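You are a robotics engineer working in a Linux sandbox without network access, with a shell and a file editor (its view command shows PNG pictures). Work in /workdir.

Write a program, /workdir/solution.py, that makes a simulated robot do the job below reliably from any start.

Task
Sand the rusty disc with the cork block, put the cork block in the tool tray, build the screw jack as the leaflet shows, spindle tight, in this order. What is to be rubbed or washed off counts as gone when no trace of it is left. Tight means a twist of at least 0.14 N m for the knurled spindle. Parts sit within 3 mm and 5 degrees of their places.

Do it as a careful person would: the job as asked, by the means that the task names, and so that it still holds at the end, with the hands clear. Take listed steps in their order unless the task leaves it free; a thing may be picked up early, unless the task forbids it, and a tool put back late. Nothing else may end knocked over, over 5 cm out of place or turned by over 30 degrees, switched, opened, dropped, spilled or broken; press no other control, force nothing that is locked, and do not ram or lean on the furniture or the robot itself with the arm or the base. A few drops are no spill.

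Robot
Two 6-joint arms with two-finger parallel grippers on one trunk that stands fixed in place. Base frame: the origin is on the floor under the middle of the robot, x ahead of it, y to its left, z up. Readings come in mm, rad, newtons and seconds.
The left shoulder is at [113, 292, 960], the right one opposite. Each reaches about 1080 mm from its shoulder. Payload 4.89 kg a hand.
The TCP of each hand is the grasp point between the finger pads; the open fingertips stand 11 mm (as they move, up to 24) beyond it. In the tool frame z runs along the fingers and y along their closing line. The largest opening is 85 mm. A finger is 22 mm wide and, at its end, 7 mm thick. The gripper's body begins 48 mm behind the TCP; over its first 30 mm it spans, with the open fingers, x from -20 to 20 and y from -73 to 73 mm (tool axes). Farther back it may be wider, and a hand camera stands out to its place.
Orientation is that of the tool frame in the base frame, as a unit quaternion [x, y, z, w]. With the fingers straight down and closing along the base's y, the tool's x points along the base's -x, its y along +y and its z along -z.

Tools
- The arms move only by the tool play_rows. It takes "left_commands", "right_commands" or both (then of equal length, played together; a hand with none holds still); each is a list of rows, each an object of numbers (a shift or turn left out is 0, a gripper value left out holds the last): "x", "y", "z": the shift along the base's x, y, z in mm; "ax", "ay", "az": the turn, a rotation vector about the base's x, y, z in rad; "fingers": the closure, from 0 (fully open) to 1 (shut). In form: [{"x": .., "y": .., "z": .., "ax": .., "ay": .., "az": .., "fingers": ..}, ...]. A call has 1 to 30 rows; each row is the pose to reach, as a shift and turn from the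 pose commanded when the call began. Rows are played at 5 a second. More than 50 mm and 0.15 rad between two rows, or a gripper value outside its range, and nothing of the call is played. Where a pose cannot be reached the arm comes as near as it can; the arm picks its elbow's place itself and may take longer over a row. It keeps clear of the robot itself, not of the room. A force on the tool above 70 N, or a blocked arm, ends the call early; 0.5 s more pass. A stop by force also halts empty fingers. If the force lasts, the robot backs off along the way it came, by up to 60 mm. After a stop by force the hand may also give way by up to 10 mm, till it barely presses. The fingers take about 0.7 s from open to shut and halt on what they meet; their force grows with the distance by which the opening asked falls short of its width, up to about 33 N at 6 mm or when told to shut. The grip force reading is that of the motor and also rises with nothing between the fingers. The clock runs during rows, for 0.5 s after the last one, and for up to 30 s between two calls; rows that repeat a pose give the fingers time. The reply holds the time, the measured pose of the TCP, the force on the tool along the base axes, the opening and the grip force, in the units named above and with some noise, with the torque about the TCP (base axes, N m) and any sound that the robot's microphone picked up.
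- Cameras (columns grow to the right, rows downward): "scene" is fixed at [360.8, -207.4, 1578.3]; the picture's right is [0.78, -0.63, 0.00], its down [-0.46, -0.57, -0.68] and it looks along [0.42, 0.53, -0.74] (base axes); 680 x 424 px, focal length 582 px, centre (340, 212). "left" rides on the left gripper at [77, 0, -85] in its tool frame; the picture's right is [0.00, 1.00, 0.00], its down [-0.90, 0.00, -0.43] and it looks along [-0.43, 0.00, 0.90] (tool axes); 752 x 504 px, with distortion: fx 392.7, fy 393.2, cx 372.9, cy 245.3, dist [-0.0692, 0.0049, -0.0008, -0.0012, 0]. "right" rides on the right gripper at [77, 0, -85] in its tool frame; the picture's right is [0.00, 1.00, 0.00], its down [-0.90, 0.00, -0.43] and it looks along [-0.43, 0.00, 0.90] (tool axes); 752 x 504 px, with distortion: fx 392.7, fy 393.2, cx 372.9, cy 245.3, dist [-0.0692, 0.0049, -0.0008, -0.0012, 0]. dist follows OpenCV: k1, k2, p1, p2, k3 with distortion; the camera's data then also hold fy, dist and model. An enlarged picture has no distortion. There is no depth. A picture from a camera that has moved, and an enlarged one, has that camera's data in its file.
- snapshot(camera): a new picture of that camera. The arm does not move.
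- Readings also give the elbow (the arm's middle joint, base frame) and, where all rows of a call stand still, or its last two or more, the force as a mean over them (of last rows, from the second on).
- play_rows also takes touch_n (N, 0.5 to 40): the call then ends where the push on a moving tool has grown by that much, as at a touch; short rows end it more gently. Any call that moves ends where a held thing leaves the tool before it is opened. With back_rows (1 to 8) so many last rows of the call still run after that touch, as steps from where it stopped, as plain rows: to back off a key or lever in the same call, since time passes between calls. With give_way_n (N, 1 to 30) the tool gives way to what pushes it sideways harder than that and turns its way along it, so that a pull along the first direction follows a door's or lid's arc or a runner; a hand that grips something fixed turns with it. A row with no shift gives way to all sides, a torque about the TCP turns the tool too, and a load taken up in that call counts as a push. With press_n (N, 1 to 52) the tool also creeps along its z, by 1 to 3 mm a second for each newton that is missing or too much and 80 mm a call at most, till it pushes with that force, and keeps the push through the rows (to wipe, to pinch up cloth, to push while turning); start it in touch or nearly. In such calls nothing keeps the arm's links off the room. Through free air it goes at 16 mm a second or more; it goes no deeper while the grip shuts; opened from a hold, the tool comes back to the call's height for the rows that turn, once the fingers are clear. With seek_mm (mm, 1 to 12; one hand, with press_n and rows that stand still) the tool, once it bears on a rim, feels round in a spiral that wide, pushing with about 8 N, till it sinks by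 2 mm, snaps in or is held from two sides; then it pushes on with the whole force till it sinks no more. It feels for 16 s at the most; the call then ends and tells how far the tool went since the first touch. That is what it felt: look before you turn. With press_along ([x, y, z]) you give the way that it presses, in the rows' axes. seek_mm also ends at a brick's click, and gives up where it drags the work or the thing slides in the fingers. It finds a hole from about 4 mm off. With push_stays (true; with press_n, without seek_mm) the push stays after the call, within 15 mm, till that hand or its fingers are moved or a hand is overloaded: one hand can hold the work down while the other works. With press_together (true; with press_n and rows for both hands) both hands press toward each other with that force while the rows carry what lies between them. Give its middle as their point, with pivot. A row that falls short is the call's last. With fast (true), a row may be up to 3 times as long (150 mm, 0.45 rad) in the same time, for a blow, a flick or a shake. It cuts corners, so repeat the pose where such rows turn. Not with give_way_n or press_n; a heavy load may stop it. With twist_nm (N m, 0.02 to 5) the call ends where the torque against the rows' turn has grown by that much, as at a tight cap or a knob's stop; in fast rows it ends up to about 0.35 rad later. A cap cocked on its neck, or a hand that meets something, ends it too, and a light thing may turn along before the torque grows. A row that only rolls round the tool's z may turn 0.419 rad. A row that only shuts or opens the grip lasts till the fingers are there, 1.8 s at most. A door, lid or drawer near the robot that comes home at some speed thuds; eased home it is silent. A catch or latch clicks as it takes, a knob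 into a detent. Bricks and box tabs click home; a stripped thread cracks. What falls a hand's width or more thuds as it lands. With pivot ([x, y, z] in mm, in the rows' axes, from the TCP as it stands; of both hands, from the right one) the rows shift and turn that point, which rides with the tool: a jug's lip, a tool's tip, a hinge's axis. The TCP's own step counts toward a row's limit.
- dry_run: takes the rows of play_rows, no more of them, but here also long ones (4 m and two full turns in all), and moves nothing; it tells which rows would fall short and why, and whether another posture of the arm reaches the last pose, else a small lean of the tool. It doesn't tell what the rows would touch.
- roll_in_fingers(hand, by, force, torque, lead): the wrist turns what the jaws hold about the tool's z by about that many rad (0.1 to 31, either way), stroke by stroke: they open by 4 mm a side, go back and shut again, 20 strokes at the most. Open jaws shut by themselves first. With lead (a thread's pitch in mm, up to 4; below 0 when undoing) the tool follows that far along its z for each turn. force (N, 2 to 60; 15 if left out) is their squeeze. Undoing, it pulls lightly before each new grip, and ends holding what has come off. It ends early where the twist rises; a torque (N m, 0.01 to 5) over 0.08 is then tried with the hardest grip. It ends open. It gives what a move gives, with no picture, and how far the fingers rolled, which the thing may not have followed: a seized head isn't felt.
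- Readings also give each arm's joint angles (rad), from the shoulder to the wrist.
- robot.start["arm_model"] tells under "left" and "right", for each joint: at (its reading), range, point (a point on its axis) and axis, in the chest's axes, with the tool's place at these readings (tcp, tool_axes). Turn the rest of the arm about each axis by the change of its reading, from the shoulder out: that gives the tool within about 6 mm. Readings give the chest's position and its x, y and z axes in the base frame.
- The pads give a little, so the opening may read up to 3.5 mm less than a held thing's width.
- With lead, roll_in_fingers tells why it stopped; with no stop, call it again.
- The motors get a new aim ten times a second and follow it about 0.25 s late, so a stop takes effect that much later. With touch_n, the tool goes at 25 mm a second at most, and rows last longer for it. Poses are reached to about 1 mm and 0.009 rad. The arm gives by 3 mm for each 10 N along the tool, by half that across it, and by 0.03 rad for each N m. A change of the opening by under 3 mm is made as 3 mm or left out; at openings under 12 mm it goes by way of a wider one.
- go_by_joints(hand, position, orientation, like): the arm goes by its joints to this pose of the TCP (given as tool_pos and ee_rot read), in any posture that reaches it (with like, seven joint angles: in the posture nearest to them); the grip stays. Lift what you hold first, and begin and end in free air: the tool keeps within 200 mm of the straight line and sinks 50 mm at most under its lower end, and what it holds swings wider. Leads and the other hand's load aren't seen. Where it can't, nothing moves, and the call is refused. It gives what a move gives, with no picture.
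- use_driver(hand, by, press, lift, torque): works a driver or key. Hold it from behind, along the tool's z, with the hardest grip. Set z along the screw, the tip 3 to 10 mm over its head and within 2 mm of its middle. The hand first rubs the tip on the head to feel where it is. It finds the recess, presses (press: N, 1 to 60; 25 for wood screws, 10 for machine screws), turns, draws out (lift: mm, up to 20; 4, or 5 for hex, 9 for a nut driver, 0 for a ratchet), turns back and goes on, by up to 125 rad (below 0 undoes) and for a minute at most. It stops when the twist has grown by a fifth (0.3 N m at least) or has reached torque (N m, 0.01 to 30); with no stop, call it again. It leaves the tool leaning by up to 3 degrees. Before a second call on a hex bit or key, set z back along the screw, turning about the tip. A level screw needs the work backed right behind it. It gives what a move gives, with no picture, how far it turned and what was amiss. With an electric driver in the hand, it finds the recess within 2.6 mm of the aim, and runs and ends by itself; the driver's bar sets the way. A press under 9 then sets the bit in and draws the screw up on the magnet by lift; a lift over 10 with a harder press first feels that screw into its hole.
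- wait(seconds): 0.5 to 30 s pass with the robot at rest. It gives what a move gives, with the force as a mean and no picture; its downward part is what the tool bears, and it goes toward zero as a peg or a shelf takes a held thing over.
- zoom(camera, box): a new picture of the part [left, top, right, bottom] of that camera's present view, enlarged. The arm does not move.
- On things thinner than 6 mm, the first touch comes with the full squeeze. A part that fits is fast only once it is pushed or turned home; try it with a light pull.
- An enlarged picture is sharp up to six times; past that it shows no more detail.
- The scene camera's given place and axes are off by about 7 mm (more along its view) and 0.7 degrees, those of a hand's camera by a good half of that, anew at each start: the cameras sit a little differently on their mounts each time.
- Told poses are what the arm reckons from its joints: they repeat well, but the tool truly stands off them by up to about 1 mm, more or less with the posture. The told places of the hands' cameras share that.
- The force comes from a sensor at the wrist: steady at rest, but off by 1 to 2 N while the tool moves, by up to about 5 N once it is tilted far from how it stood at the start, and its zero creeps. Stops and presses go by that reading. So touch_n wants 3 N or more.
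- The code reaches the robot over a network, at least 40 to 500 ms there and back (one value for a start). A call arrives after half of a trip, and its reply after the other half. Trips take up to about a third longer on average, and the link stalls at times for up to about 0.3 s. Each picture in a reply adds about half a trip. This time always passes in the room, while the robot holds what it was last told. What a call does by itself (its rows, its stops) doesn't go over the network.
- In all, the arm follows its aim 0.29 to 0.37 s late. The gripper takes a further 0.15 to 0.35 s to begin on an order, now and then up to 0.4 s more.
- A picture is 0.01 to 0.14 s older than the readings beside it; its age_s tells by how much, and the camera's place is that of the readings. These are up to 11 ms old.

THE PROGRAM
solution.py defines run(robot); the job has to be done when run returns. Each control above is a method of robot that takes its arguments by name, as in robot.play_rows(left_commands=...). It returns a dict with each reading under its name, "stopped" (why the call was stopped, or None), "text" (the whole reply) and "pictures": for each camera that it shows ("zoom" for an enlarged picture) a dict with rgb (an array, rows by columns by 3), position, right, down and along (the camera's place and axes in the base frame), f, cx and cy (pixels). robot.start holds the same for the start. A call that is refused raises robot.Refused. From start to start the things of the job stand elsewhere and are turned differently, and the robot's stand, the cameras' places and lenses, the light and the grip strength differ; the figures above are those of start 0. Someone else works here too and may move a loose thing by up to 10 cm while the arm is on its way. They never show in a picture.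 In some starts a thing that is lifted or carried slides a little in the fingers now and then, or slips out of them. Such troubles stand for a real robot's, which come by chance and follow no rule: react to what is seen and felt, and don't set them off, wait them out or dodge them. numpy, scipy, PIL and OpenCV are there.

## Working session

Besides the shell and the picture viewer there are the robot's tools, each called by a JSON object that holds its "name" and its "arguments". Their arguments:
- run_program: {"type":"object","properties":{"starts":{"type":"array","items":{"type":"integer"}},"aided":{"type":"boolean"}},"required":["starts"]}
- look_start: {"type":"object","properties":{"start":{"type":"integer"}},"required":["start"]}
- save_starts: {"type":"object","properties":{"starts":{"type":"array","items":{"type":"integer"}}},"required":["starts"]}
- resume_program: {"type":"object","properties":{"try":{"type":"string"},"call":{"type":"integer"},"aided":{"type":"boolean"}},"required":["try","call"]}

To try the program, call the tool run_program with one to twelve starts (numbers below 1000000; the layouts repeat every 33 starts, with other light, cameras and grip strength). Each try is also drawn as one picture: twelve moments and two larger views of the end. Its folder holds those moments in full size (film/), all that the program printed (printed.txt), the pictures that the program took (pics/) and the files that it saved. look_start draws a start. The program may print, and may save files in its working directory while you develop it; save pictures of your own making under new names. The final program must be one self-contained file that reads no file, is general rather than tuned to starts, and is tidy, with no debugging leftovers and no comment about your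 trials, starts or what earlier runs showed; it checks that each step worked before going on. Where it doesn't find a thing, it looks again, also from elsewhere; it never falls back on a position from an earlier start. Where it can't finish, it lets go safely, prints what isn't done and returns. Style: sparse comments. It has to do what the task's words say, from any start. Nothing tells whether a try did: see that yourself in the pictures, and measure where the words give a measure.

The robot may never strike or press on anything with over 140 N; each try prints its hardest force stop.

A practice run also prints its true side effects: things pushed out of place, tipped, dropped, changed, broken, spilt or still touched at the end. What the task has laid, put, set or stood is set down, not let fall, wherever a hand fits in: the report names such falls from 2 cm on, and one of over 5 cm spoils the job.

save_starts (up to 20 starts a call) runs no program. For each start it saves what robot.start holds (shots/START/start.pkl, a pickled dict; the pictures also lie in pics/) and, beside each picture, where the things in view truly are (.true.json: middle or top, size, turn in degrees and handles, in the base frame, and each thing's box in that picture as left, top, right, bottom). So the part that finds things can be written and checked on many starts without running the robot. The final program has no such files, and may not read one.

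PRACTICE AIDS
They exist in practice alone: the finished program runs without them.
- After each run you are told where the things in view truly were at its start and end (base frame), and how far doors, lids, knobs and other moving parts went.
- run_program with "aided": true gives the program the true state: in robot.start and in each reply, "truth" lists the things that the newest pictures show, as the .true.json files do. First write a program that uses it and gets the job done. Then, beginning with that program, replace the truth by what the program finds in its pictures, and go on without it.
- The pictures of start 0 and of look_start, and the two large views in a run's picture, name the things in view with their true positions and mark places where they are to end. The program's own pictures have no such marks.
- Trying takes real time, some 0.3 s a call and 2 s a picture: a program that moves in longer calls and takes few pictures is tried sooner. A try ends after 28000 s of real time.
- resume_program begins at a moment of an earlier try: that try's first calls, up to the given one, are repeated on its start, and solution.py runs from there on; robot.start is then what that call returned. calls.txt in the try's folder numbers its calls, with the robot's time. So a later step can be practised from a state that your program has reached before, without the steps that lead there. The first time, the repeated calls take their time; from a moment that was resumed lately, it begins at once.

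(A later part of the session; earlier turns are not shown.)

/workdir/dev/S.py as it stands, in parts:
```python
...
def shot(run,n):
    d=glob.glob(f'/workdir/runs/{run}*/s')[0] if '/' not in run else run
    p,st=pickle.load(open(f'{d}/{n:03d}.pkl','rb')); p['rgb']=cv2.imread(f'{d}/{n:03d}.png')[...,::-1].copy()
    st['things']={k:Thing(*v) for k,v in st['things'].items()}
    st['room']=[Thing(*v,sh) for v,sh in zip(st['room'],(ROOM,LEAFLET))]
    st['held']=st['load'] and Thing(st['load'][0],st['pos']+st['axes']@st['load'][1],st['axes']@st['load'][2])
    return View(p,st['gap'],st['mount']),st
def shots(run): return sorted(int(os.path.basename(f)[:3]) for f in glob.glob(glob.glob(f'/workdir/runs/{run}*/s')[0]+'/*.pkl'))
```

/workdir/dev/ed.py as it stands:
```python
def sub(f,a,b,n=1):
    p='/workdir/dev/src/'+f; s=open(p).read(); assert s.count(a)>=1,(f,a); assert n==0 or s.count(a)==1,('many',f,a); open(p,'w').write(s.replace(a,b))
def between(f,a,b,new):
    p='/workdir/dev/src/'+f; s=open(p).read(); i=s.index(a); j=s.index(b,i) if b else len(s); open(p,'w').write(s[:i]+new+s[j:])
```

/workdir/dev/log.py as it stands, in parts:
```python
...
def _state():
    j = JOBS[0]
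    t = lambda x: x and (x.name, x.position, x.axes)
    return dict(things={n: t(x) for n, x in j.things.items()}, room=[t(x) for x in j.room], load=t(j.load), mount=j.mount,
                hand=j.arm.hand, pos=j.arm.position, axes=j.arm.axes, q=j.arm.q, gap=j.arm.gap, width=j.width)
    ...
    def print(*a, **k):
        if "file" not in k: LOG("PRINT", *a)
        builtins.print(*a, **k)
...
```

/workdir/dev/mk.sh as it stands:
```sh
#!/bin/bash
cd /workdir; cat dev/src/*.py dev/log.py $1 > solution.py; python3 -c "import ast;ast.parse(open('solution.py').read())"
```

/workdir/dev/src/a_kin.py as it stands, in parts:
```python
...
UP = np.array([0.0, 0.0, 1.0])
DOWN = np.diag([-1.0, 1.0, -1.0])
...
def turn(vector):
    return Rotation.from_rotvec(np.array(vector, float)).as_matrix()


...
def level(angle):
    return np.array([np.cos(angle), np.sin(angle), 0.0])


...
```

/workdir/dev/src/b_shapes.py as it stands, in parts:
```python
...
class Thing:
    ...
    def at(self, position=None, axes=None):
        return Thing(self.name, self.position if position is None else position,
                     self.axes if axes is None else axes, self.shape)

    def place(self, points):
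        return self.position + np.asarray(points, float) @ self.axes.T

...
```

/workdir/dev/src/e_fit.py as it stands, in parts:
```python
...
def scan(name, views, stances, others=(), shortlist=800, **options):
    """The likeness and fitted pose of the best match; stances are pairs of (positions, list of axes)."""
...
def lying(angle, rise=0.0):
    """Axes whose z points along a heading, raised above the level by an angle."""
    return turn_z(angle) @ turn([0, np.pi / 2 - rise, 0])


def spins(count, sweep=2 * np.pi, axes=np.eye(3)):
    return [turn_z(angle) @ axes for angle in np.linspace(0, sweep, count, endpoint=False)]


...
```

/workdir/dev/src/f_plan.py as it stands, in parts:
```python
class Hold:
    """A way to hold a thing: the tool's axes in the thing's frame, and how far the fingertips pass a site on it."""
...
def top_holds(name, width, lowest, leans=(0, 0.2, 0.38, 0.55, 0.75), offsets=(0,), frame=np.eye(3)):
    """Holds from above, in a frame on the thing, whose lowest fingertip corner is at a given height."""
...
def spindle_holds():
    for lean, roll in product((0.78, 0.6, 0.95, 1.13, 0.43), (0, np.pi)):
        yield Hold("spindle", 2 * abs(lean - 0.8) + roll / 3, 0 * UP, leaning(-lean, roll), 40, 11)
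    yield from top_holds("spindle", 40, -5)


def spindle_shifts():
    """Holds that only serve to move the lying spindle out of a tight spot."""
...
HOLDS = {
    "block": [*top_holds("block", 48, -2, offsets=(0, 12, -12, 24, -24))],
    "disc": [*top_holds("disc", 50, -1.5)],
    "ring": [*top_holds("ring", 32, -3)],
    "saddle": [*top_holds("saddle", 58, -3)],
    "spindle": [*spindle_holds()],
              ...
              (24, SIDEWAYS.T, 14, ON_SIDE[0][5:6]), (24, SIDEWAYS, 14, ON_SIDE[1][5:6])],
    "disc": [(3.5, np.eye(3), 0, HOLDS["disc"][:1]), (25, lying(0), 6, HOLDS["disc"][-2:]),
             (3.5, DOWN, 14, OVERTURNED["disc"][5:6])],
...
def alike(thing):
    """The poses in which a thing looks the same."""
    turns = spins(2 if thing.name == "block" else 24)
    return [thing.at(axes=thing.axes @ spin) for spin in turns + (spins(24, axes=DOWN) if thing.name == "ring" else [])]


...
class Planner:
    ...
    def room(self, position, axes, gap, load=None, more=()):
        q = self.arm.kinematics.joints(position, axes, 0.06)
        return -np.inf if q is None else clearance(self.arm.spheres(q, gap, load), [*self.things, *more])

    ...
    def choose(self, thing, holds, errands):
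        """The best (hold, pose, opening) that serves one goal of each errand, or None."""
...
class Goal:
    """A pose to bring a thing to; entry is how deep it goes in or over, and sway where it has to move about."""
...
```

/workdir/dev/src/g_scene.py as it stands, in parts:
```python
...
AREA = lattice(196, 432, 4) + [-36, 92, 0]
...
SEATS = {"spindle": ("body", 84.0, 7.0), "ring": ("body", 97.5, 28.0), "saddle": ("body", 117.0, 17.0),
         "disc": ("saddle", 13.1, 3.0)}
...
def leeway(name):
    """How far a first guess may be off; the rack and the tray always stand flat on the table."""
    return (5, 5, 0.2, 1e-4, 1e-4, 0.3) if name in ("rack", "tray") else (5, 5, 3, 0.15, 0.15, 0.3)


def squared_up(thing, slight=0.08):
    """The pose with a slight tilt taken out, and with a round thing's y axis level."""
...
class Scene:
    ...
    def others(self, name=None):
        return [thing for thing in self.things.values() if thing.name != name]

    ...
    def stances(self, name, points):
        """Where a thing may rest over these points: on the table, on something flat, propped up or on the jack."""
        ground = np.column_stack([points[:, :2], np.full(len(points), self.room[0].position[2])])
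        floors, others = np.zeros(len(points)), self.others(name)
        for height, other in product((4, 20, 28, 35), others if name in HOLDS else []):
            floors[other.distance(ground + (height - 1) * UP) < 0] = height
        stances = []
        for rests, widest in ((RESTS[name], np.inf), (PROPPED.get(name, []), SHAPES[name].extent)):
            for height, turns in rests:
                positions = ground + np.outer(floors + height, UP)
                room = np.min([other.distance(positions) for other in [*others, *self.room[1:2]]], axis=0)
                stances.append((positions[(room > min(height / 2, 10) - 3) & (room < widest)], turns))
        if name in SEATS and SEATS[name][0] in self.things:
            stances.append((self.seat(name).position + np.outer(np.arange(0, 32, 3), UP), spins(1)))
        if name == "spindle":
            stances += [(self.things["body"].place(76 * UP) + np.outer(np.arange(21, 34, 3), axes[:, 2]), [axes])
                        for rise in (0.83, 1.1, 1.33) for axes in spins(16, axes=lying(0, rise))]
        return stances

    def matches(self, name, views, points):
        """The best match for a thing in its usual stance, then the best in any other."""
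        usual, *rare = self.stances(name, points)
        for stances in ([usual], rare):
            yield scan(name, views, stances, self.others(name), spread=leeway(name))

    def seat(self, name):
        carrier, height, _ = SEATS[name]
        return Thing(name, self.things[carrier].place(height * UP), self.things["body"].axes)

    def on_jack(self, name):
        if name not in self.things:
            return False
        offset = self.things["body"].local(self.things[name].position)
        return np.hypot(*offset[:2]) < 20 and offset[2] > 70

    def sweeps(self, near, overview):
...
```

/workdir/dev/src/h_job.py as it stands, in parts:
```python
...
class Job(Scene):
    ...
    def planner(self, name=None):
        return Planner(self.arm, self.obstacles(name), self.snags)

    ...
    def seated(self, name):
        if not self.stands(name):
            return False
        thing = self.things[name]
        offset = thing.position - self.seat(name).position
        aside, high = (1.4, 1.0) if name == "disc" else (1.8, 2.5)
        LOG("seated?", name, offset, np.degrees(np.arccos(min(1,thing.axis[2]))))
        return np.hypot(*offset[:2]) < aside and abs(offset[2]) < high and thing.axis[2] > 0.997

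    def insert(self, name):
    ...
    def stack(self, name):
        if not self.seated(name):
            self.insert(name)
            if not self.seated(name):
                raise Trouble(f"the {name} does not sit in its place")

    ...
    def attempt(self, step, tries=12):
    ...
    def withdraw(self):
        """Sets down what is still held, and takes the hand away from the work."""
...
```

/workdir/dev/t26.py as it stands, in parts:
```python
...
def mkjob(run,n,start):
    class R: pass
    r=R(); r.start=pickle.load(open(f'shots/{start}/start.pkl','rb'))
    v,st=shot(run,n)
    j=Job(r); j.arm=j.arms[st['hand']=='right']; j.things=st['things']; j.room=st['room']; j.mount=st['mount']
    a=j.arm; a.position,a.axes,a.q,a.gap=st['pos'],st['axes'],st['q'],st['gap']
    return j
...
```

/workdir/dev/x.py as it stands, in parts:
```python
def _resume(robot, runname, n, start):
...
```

{"name": "run_program", "arguments": {"starts": [224,232,233,234,235,236,237,238,239,240,241,242]}}

```text
start 224: the program ran to its end; ended at 563 s after 197 calls; force stops 0; side effects: none; picture: runs/032_start224/film.png
truly, at the start (base frame, mm): cork block middle [683.0, 236.0, 756.0], turned 95.0 degrees; rusty disc middle [805.0, 125.0, 763.0], turned 0.0 degrees; tool tray top [727.0, 24.0, 744.0], turned -99.0 degrees; thrust ring middle [751.0, 428.0, 773.0], turned -87.0 degrees; jack saddle middle [698.0, 339.0, 754.0], turned -4.0 degrees; knurled spindle middle [734.0, 494.0, 760.0], turned 39.0 degrees; vice screw bar middle [430.0, 535.0, 846.0], turned to 0.0 degrees (shut 0.0, open 200.0); vice jaw middle [430.0, 610.0, 870.0], slid to 0.0 (shut 0.0, open 80.0); tool tray middle [727.0, 24.0, 747.0], turned -99.0 degrees
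truly, at the end (base frame, mm): cork block middle [726.0, 24.0, 760.0], turned -9.0 degrees; rusty disc middle [820.0, 260.0, 871.0], turned -1.0 degrees; tool tray top [727.0, 24.0, 744.0], turned -99.0 degrees; thrust ring middle [820.0, 260.0, 838.0], turned -88.0 degrees; jack saddle middle [820.0, 260.0, 857.0], turned -34.0 degrees; knurled spindle middle [820.0, 260.0, 826.0], turned -167.0 degrees; jack leaflet middle [984.0, 287.0, 873.0], turned -93.0 degrees; tool tray middle [727.0, 24.0, 747.0], turned -99.0 degrees; vice screw bar middle [430.0, 535.0, 846.0], turned to 0.0 degrees (shut 0.0, open 200.0)
truly, parts that move: vice screw bar turns from 0 (shut) to 200 (open) degrees: 0 at the start, 0 to 0 on the way, 0 at the end; vice jaw slides from 0 (shut) to 80 (open) mm: 0 at the start, 0 to 0 on the way, 0 at the end
The job is done.

start 232: the program ran to its end; ended at 543 s after 194 calls; force stops 0; side effects: none; picture: runs/032_start232/film.png
truly, at the start (base frame, mm): cork block middle [658.0, 195.0, 756.0], turned -76.0 degrees; rusty disc middle [805.0, 175.0, 763.0], turned 0.0 degrees; tool tray top [750.0, 70.0, 744.0], turned -96.0 degrees; thrust ring middle [772.0, 480.0, 773.0], turned -99.0 degrees; jack saddle middle [743.0, 280.0, 754.0], turned 108.0 degrees; knurled spindle middle [847.0, 585.0, 760.0], turned -43.0 degrees; vice screw bar middle [430.0, 585.0, 846.0], turned to 0.0 degrees (shut 0.0, open 200.0); vice jaw middle [430.0, 660.0, 870.0], slid to 0.0 (shut 0.0, open 80.0); top tool cabinet drawer middle [769.0, -400.0, 872.0], slid to 0.0 (shut 0.0, open 375.0); tool tray middle [750.0, 70.0, 747.0], turned -96.0 degrees; bottom left small parts cabinet drawer middle [985.0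, -271.0, 1008.0], slid to 0.0 (shut 0.0, open 125.0); second tool cabinet drawer middle [769.0, -400.0, 779.0], slid to 0.0 (shut 0.0, open 375.0)
truly, at the end (base frame, mm): cork block middle [753.0, 70.0, 760.0], turned 174.0 degrees; rusty disc middle [820.0, 309.0, 871.0], turned 14.0 degrees; tool tray top [750.0, 70.0, 744.0], turned -96.0 degrees; thrust ring middle [820.0, 310.0, 838.0], turned -114.0 degrees; jack saddle middle [820.0, 310.0, 857.0], turned 108.0 degrees; knurled spindle middle [820.0, 310.0, 826.0], turned -150.0 degrees; jack leaflet middle [989.0, 247.0, 873.0], turned -89.0 degrees; tool tray middle [750.0, 70.0, 747.0], turned -96.0 degrees
truly, parts that move: vice screw bar turns from 0 (shut) to 200 (open) degrees: 0 at the start, 0 to 0 on the way, 0 at the end; vice jaw slides from 0 (shut) to 80 (open) mm: 0 at the start, 0 to 0 on the way, 0 at the end; top tool cabinet drawer slides from 0 (shut) to 375 (open) mm: 0 at the start, 0 to 0 on the way, 0 at the end; bottom left small parts cabinet drawer slides from 0 (shut) to 125 (open) mm: 0 at the start, 0 to 0 on the way, 0 at the end; second tool cabinet drawer slides from 0 (shut) to 375 (open) mm: 0 at the start, 0 to 0 on the way, 0 at the end
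The job is done.

start 233: the program ran to its end; ended at 501 s after 193 calls; force stops 0; side effects: none; picture: runs/032_start233/film.png
truly, at the start (base frame, mm): cork block middle [720.0, 290.0, 756.0], turned -175.0 degrees; rusty disc middle [805.0, 175.0, 763.0], turned 0.0 degrees; tool tray top [687.0, 154.0, 744.0], turned 4.0 degrees; thrust ring middle [754.0, 485.0, 773.0], turned -97.0 degrees; jack saddle middle [800.0, 393.0, 754.0], turned -83.0 degrees; knurled spindle middle [672.0, 375.0, 760.0], turned 35.0 degrees; vice screw bar middle [430.0, 585.0, 846.0], turned to 0.0 degrees (shut 0.0, open 200.0); vice jaw middle [430.0, 660.0, 870.0], slid to 0.0 (shut 0.0, open 80.0)
truly, at the end (base frame, mm): cork block middle [687.0, 153.0, 760.0], turned -86.0 degrees; rusty disc middle [820.0, 310.0, 871.0], turned 15.0 degrees; tool tray top [687.0, 154.0, 744.0], turned 4.0 degrees; thrust ring middle [820.0, 310.0, 838.0], turned -128.0 degrees; jack saddle middle [820.0, 310.0, 857.0], turned -82.0 degrees; knurled spindle middle [820.0, 310.0, 826.0], turned 78.0 degrees; jack leaflet middle [999.0, 348.0, 873.0], turned -90.0 degrees; tool tray middle [687.0, 154.0, 747.0], turned 4.0 degrees
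truly, parts that move: vice screw bar turns from 0 (shut) to 200 (open) degrees: 0 at the start, 0 to 0 on the way, 0 at the end; vice jaw slides from 0 (shut) to 80 (open) mm: 0 at the start, 0 to 0 on the way, 0 at the end; bottom left small parts cabinet drawer slides from 0 (shut) to 125 (open) mm: 0 at the start, 0 to 0 on the way, 0 at the end
The job is done.

start 234: the program ran to its end; ended at 705 s after 259 calls; force stops 0; side effects: none; picture: runs/032_start234/film.png
truly, at the start (base frame, mm): cork block middle [685.0, 198.0, 756.0], turned -133.0 degrees; rusty disc middle [805.0, 175.0, 763.0], turned 0.0 degrees; tool tray top [763.0, 75.0, 744.0], turned -93.0 degrees; thrust ring middle [746.0, 469.0, 773.0], turned -93.0 degrees; jack saddle middle [715.0, 360.0, 754.0], turned -25.0 degrees; knurled spindle middle [685.0, 540.0, 760.0], turned -24.0 degrees; vice screw bar middle [430.0, 585.0, 846.0], turned to 0.0 degrees (shut 0.0, open 200.0); vice jaw middle [430.0, 660.0, 870.0], slid to 0.0 (shut 0.0, open 80.0); tool tray middle [763.0, 75.0, 747.0], turned -93.0 degrees
truly, at the end (base frame, mm): cork block middle [761.0, 74.0, 760.0], turned 178.0 degrees; rusty disc middle [821.0, 310.0, 871.0], turned 10.0 degrees; tool tray top [763.0, 74.0, 744.0], turned -93.0 degrees; thrust ring middle [820.0, 310.0, 838.0], turned 167.0 degrees; jack saddle middle [820.0, 310.0, 857.0], turned -8.0 degrees; knurled spindle middle [820.0, 310.0, 826.0], turned 172.0 degrees; jack leaflet middle [978.0, 305.0, 873.0], turned -85.0 degrees; tool tray middle [763.0, 74.0, 747.0], turned -93.0 degrees
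truly, parts that move: vice screw bar turns from 0 (shut) to 200 (open) degrees: 0 at the start, 0 to 0 on the way, 0 at the end; vice jaw slides from 0 (shut) to 80 (open) mm: 0 at the start, 0 to 0 on the way, 0 at the end; bottom left small parts cabinet drawer slides from 0 (shut) to 125 (open) mm: 0 at the start, 0 to 0 on the way, 0 at the end
Trying again: the ring slipped out of the fingers
Trying again: the disc slipped out of the fingers
The job is done.

start 235: the program ran to its end; ended at 540 s after 198 calls; force stops 0; side effects: none; picture: runs/032_start235/film.png
truly, at the start (base frame, mm): cork block middle [766.0, 352.0, 756.0], turned 109.0 degrees; rusty disc middle [905.0, 175.0, 763.0], turned 0.0 degrees; tool tray top [794.0, 59.0, 744.0], turned -88.0 degrees; thrust ring middle [825.0, 480.0, 773.0], turned -90.0 degrees; jack saddle middle [806.0, 168.0, 754.0], turned -17.0 degrees; knurled spindle middle [955.0, 431.0, 762.0], turned -168.0 degrees; vice screw bar middle [530.0, 585.0, 846.0], turned to 0.0 degrees (shut 0.0, open 200.0); vice jaw middle [530.0, 660.0, 870.0], slid to 0.0 (shut 0.0, open 80.0); tool tray middle [794.0, 59.0, 747.0], turned -88.0 degrees
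truly, at the end (base frame, mm): cork block middle [793.0, 58.0, 760.0], turned 2.0 degrees; rusty disc middle [920.0, 310.0, 871.0], turned 15.0 degrees; tool tray top [794.0, 59.0, 744.0], turned -88.0 degrees; thrust ring middle [920.0, 310.0, 838.0], turned -120.0 degrees; jack saddle middle [920.0, 310.0, 857.0], turned 13.0 degrees; knurled spindle middle [920.0, 310.0, 826.0], turned 81.0 degrees; jack leaflet middle [1093.0, 289.0, 873.0], turned -91.0 degrees; tool tray middle [794.0, 59.0, 747.0], turned -88.0 degrees; vice screw bar middle [530.0, 585.0, 846.0], turned to 0.0 degrees (shut 0.0, open 200.0)
truly, parts that move: vice screw bar turns from 0 (shut) to 200 (open) degrees: 0 at the start, 0 to 0 on the way, 0 at the end; vice jaw slides from 0 (shut) to 80 (open) mm: 0 at the start, 0 to 0 on the way, 0 at the end
The job is done.

start 236: the program ran to its end; ended at 569 s after 215 calls; force stops 0; side effects: none; picture: runs/032_start236/film.png
truly, at the start (base frame, mm): cork block middle [783.0, 377.0, 756.0], turned -81.0 degrees; rusty disc middle [855.0, 275.0, 763.0], turned 0.0 degrees; tool tray top [794.0, 167.0, 744.0], turned -84.0 degrees; thrust ring middle [870.0, 576.0, 773.0], turned -95.0 degrees; jack saddle middle [761.0, 485.0, 754.0], turned 99.0 degrees; knurled spindle middle [668.0, 517.0, 760.0], turned 153.0 degrees; vice screw bar middle [480.0, 685.0, 846.0], turned to 0.0 degrees (shut 0.0, open 200.0); vice jaw middle [480.0, 760.0, 870.0], slid to 0.0 (shut 0.0, open 80.0)
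truly, at the end (base frame, mm): cork block middle [793.0, 168.0, 760.0], turned -174.0 degrees; rusty disc middle [870.0, 409.0, 871.0], turned 0.0 degrees; tool tray top [794.0, 167.0, 744.0], turned -84.0 degrees; thrust ring middle [870.0, 410.0, 838.0], turned -95.0 degrees; jack saddle middle [870.0, 410.0, 857.0], turned 115.0 degrees; knurled spindle middle [870.0, 410.0, 826.0], turned 136.0 degrees; jack leaflet middle [1029.0, 365.0, 873.0], turned -90.0 degrees; tool tray middle [794.0, 167.0, 747.0], turned -84.0 degrees
truly, parts that move: vice screw bar turns from 0 (shut) to 200 (open) degrees: 0 at the start, 0 to 0 on the way, 0 at the end; vice jaw slides from 0 (shut) to 80 (open) mm: 0 at the start, 0 to 0 on the way, 0 at the end; middle left small parts cabinet drawer slides from 0 (shut) to 125 (open) mm: 0 at the start, 0 to 0 on the way, 0 at the end; bottom left small parts cabinet drawer slides from 0 (shut) to 125 (open) mm: 0 at the start, 0 to 0 on the way, 0 at the end
The job is done.

start 237: the program ran to its end; ended at 622 s after 223 calls; force stops 0; side effects: none; picture: runs/032_start237/film.png
truly, at the start (base frame, mm): cork block middle [658.0, 353.0, 756.0], turned -78.0 degrees; rusty disc middle [805.0, 175.0, 763.0], turned 0.0 degrees; tool tray top [750.0, 57.0, 744.0], turned -102.0 degrees; thrust ring middle [725.0, 480.0, 773.0], turned -90.0 degrees; jack saddle middle [748.0, 372.0, 754.0], turned -59.0 degrees; knurled spindle middle [785.0, 551.0, 760.0], turned 57.0 degrees; vice screw bar middle [430.0, 585.0, 846.0], turned to 0.0 degrees (shut 0.0, open 200.0); vice jaw middle [430.0, 660.0, 870.0], slid to 0.0 (shut 0.0, open 80.0); tool tray middle [750.0, 57.0, 747.0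], turned -102.0 degrees
truly, at the end (base frame, mm): cork block middle [753.0, 55.0, 760.0], turned 168.0 degrees; rusty disc middle [820.0, 310.0, 871.0], turned 15.0 degrees; tool tray top [750.0, 57.0, 744.0], turned -102.0 degrees; thrust ring middle [820.0, 310.0, 838.0], turned -120.0 degrees; jack saddle middle [820.0, 310.0, 857.0], turned -56.0 degrees; knurled spindle middle [820.0, 310.0, 826.0], turned 58.0 degrees; jack leaflet middle [975.0, 230.0, 873.0], turned -91.0 degrees; tool tray middle [750.0, 57.0, 747.0], turned -102.0 degrees
truly, parts that move: vice screw bar turns from 0 (shut) to 200 (open) degrees: 0 at the start, 0 to 0 on the way, 0 at the end; vice jaw slides from 0 (shut) to 80 (open) mm: 0 at the start, 0 to 0 on the way, 0 at the end; top tool cabinet drawer slides from 0 (shut) to 375 (open) mm: 0 at the start, 0 to 0 on the way, 0 at the end; second tool cabinet drawer slides from 0 (shut) to 375 (open) mm: 0 at the start, 0 to 0 on the way, 0 at the end
The job is done.

start 238: the program ran to its end; ended at 607 s after 220 calls; force stops 0; side effects: none; picture: runs/032_start238/film.png
truly, at the start (base frame, mm): cork block middle [689.0, 248.0, 756.0], turned -54.0 degrees; rusty disc middle [805.0, 175.0, 763.0], turned 0.0 degrees; tool tray top [703.0, 107.0, 744.0], turned -177.0 degrees; thrust ring middle [750.0, 491.0, 773.0], turned -95.0 degrees; jack saddle middle [685.0, 389.0, 754.0], turned -16.0 degrees; knurled spindle middle [788.0, 417.0, 760.0], turned 4.0 degrees; vice screw bar middle [430.0, 585.0, 846.0], turned to 0.0 degrees (shut 0.0, open 200.0); vice jaw middle [430.0, 660.0, 870.0], slid to 0.0 (shut 0.0, open 80.0); tool tray middle [703.0, 107.0, 747.0], turned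 -177.0 degrees
truly, at the end (base frame, mm): cork block middle [703.0, 105.0, 760.0], turned -87.0 degrees; rusty disc middle [821.0, 310.0, 871.0], turned 15.0 degrees; tool tray top [703.0, 107.0, 744.0], turned -177.0 degrees; thrust ring middle [820.0, 310.0, 838.0], turned -125.0 degrees; jack saddle middle [820.0, 310.0, 857.0], turned -46.0 degrees; knurled spindle middle [820.0, 310.0, 826.0], turned 61.0 degrees; jack leaflet middle [976.0, 347.0, 873.0], turned -93.0 degrees; tool tray middle [703.0, 107.0, 747.0], turned -177.0 degrees
truly, parts that move: vice screw bar turns from 0 (shut) to 200 (open) degrees: 0 at the start, 0 to 0 on the way, 0 at the end; vice jaw slides from 0 (shut) to 80 (open) mm: 0 at the start, 0 to 0 on the way, 0 at the end; bottom left small parts cabinet drawer slides from 0 (shut) to 125 (open) mm: 0 at the start, 0 to 0 on the way, 0 at the end
The job is done.

start 239: the program ran to its end; ended at 2945 s after 1384 calls; force stops 0; side effects: none; picture: runs/032_start239/film.png
truly, at the start (base frame, mm): cork block middle [729.0, -242.0, 756.0], turned -171.0 degrees; rusty disc middle [764.0, -374.0, 763.0], turned -45.0 degrees; tool tray top [612.0, -367.0, 744.0], turned -129.0 degrees; thrust ring middle [923.0, -102.0, 773.0], turned -135.0 degrees; jack saddle middle [992.0, -39.0, 754.0], turned -62.0 degrees; knurled spindle middle [957.0, -213.0, 760.0], turned 113.0 degrees; vice screw bar middle [788.0, 181.0, 846.0], turned to 0.0 degrees (shut 0.0, open 200.0); vice jaw middle [841.0, 233.0, 870.0], slid to 0.0 (shut 0.0, open 80.0); tool tray middle [612.0, -367.0, 747.0], turned -129.0 degrees; middle left small parts cabinet drawer middle [576.0, -817.0, 1105.0],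 slid to 0.0 (shut 0.0, open 125.0)
truly, at the end (base frame, mm): cork block middle [615.0, -370.0, 760.0], turned 141.0 degrees; rusty disc middle [870.0, -289.0, 871.0], turned -61.0 degrees; tool tray top [612.0, -367.0, 744.0], turned -129.0 degrees; thrust ring middle [870.0, -289.0, 838.0], turned -120.0 degrees; jack saddle middle [870.0, -289.0, 857.0], turned -124.0 degrees; knurled spindle middle [870.0, -290.0, 826.0], turned 119.0 degrees; jack leaflet middle [1009.0, -395.0, 873.0], turned -137.0 degrees; tool tray middle [612.0, -367.0, 747.0], turned -129.0 degrees
truly, parts that move: vice screw bar turns from 0 (shut) to 200 (open) degrees: 0 at the start, 0 to 0 on the way, 0 at the end; vice jaw slides from 0 (shut) to 80 (open) mm: 0 at the start, 0 to 0 on the way, 0 at the end; middle left small parts cabinet drawer slides from 0 (shut) to 125 (open) mm: 0 at the start, 0 to 0 on the way, 0 at the end; bottom left small parts cabinet drawer slides from 0 (shut) to 125 (open) mm: 0 at the start, 0 to 0 on the way, 0 at the end
Trying again: the disc does not sit in its place
Trying again: there is no way to take the disc
Trying again: the disc is not to be seen
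Trying again: the disc is not to be seen
Trying again: the disc is not to be seen
Trying again: the disc is not to be seen
Trying again: the disc is not to be seen
Trying again: the disc is not to be seen
Trying again: the disc is not to be seen
Trying again: the disc is not to be seen
Trying again: the disc is not to be seen
Trying again: the disc is not to be seen
Not done: lay the disc in the saddle; check the result

start 240: the program ran to its end; ended at 536 s after 202 calls; force stops 0; side effects: none; picture: runs/032_start240/film.png
truly, at the start (base frame, mm): cork block middle [715.0, 296.0, 756.0], turned -75.0 degrees; rusty disc middle [855.0, 175.0, 763.0], turned 0.0 degrees; tool tray top [738.0, 151.0, 744.0], turned -89.0 degrees; thrust ring middle [775.0, 480.0, 773.0], turned -90.0 degrees; jack saddle middle [867.0, 575.0, 754.0], turned -107.0 degrees; knurled spindle middle [749.0, 397.0, 760.0], turned 134.0 degrees; vice screw bar middle [480.0, 585.0, 846.0], turned to 0.0 degrees (shut 0.0, open 200.0); vice jaw middle [480.0, 660.0, 870.0], slid to 0.0 (shut 0.0, open 80.0)
truly, at the end (base frame, mm): cork block middle [738.0, 154.0, 760.0], turned -179.0 degrees; rusty disc middle [870.0, 311.0, 871.0], turned 12.0 degrees; tool tray top [738.0, 151.0, 744.0], turned -89.0 degrees; thrust ring middle [870.0, 310.0, 838.0], turned -90.0 degrees; jack saddle middle [870.0, 310.0, 857.0], turned -121.0 degrees; knurled spindle middle [870.0, 310.0, 826.0], turned -152.0 degrees; jack leaflet middle [1022.0, 274.0, 873.0], turned -90.0 degrees; tool tray middle [738.0, 151.0, 747.0], turned -89.0 degrees; vice screw bar middle [480.0, 585.0, 846.0], turned to 0.0 degrees (shut 0.0, open 200.0)
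truly, parts that move: vice screw bar turns from 0 (shut) to 200 (open) degrees: 0 at the start, 0 to 0 on the way, 0 at the end; vice jaw slides from 0 (shut) to 80 (open) mm: 0 at the start, 0 to 0 on the way, 0 at the end
Trying again: the spindle did not go into its place
Trying again: the spindle slipped out of the fingers
The job is done.

start 241: the program ran to its end; ended at 571 s after 219 calls; force stops 0; side effects: none; picture: runs/032_start241/film.png
truly, at the start (base frame, mm): cork block middle [741.0, 183.0, 756.0], turned -91.0 degrees; rusty disc middle [855.0, 175.0, 763.0], turned 0.0 degrees; tool tray top [822.0, 59.0, 744.0], turned -99.0 degrees; thrust ring middle [775.0, 480.0, 773.0], turned -90.0 degrees; jack saddle middle [798.0, 378.0, 754.0], turned 155.0 degrees; knurled spindle middle [855.0, 538.0, 760.0], turned -153.0 degrees; vice screw bar middle [480.0, 585.0, 846.0], turned to 0.0 degrees (shut 0.0, open 200.0); vice jaw middle [480.0, 660.0, 870.0], slid to 0.0 (shut 0.0, open 80.0); tool tray middle [822.0, 59.0, 747.0], turned -99.0 degrees; top tool cabinet drawer middle [819.0, -400.0, 872.0], slid to 0.0 (shut 0.0, open 375.0)
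truly, at the end (base frame, mm): cork block middle [822.0, 60.0, 760.0], turned 171.0 degrees; rusty disc middle [871.0, 310.0, 871.0], turned 15.0 degrees; tool tray top [822.0, 59.0, 744.0], turned -99.0 degrees; thrust ring middle [870.0, 310.0, 838.0], turned -120.0 degrees; jack saddle middle [870.0, 310.0, 857.0], turned 169.0 degrees; knurled spindle middle [870.0, 310.0, 826.0], turned -126.0 degrees; jack leaflet middle [1039.0, 373.0, 873.0], turned -90.0 degrees; tool tray middle [822.0, 59.0, 747.0], turned -99.0 degrees; vice screw bar middle [480.0, 585.0, 846.0], turned to 0.0 degrees (shut 0.0, open 200.0)
truly, parts that move: vice screw bar turns from 0 (shut) to 200 (open) degrees: 0 at the start, 0 to 0 on the way, 0 at the end; vice jaw slides from 0 (shut) to 80 (open) mm: 0 at the start, 0 to 0 on the way, 0 at the end; top tool cabinet drawer slides from 0 (shut) to 375 (open) mm: 0 at the start, 0 to 0 on the way, 0 at the end; bottom left small parts cabinet drawer slides from 0 (shut) to 125 (open) mm: 0 at the start, 0 to 0 on the way, 0 at the end; second tool cabinet drawer slides from 0 (shut) to 375 (open) mm: 0 at the start, 0 to 0 on the way, 0 at the end
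The job is done.

start 242: the program ran to its end; ended at 503 s after 191 calls; force stops 0; side effects: none; picture: runs/032_start242/film.png
truly, at the start (base frame, mm): cork block middle [713.0, 188.0, 756.0], turned -74.0 degrees; rusty disc middle [855.0, 125.0, 763.0], turned 0.0 degrees; tool tray top [772.0, 28.0, 744.0], turned -91.0 degrees; thrust ring middle [798.0, 436.0, 773.0], turned -90.0 degrees; jack saddle middle [792.0, 315.0, 754.0], turned -74.0 degrees; knurled spindle middle [792.0, 550.0, 760.0], turned -116.0 degrees; vice screw bar middle [480.0, 535.0, 846.0], turned to 0.0 degrees (shut 0.0, open 200.0); vice jaw middle [480.0, 610.0, 870.0], slid to 0.0 (shut 0.0, open 80.0); tool tray middle [772.0, 28.0, 747.0], turned -91.0 degrees
truly, at the end (base frame, mm): cork block middle [772.0, 28.0, 760.0], turned 178.0 degrees; rusty disc middle [871.0, 260.0, 871.0], turned 15.0 degrees; tool tray top [772.0, 28.0, 744.0], turned -91.0 degrees; thrust ring middle [870.0, 260.0, 838.0], turned -120.0 degrees; jack saddle middle [870.0, 260.0, 857.0], turned -89.0 degrees; knurled spindle middle [870.0, 260.0, 826.0], turned -128.0 degrees; jack leaflet middle [1032.0, 286.0, 873.0], turned -86.0 degrees; tool tray middle [772.0, 28.0, 747.0], turned -91.0 degrees; vice screw bar middle [480.0, 535.0, 846.0], turned to 0.0 degrees (shut 0.0, open 200.0)
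truly, parts that move: vice screw bar turns from 0 (shut) to 200 (open) degrees: 0 at the start, 0 to 0 on the way, 0 at the end; vice jaw slides from 0 (shut) to 80 (open) mm: 0 at the start, 0 to 0 on the way, 0 at the end; bottom left small parts cabinet drawer slides from 0 (shut) to 125 (open) mm: 0 at the start, 0 to 0 on the way, 0 at the end
The job is done.
```

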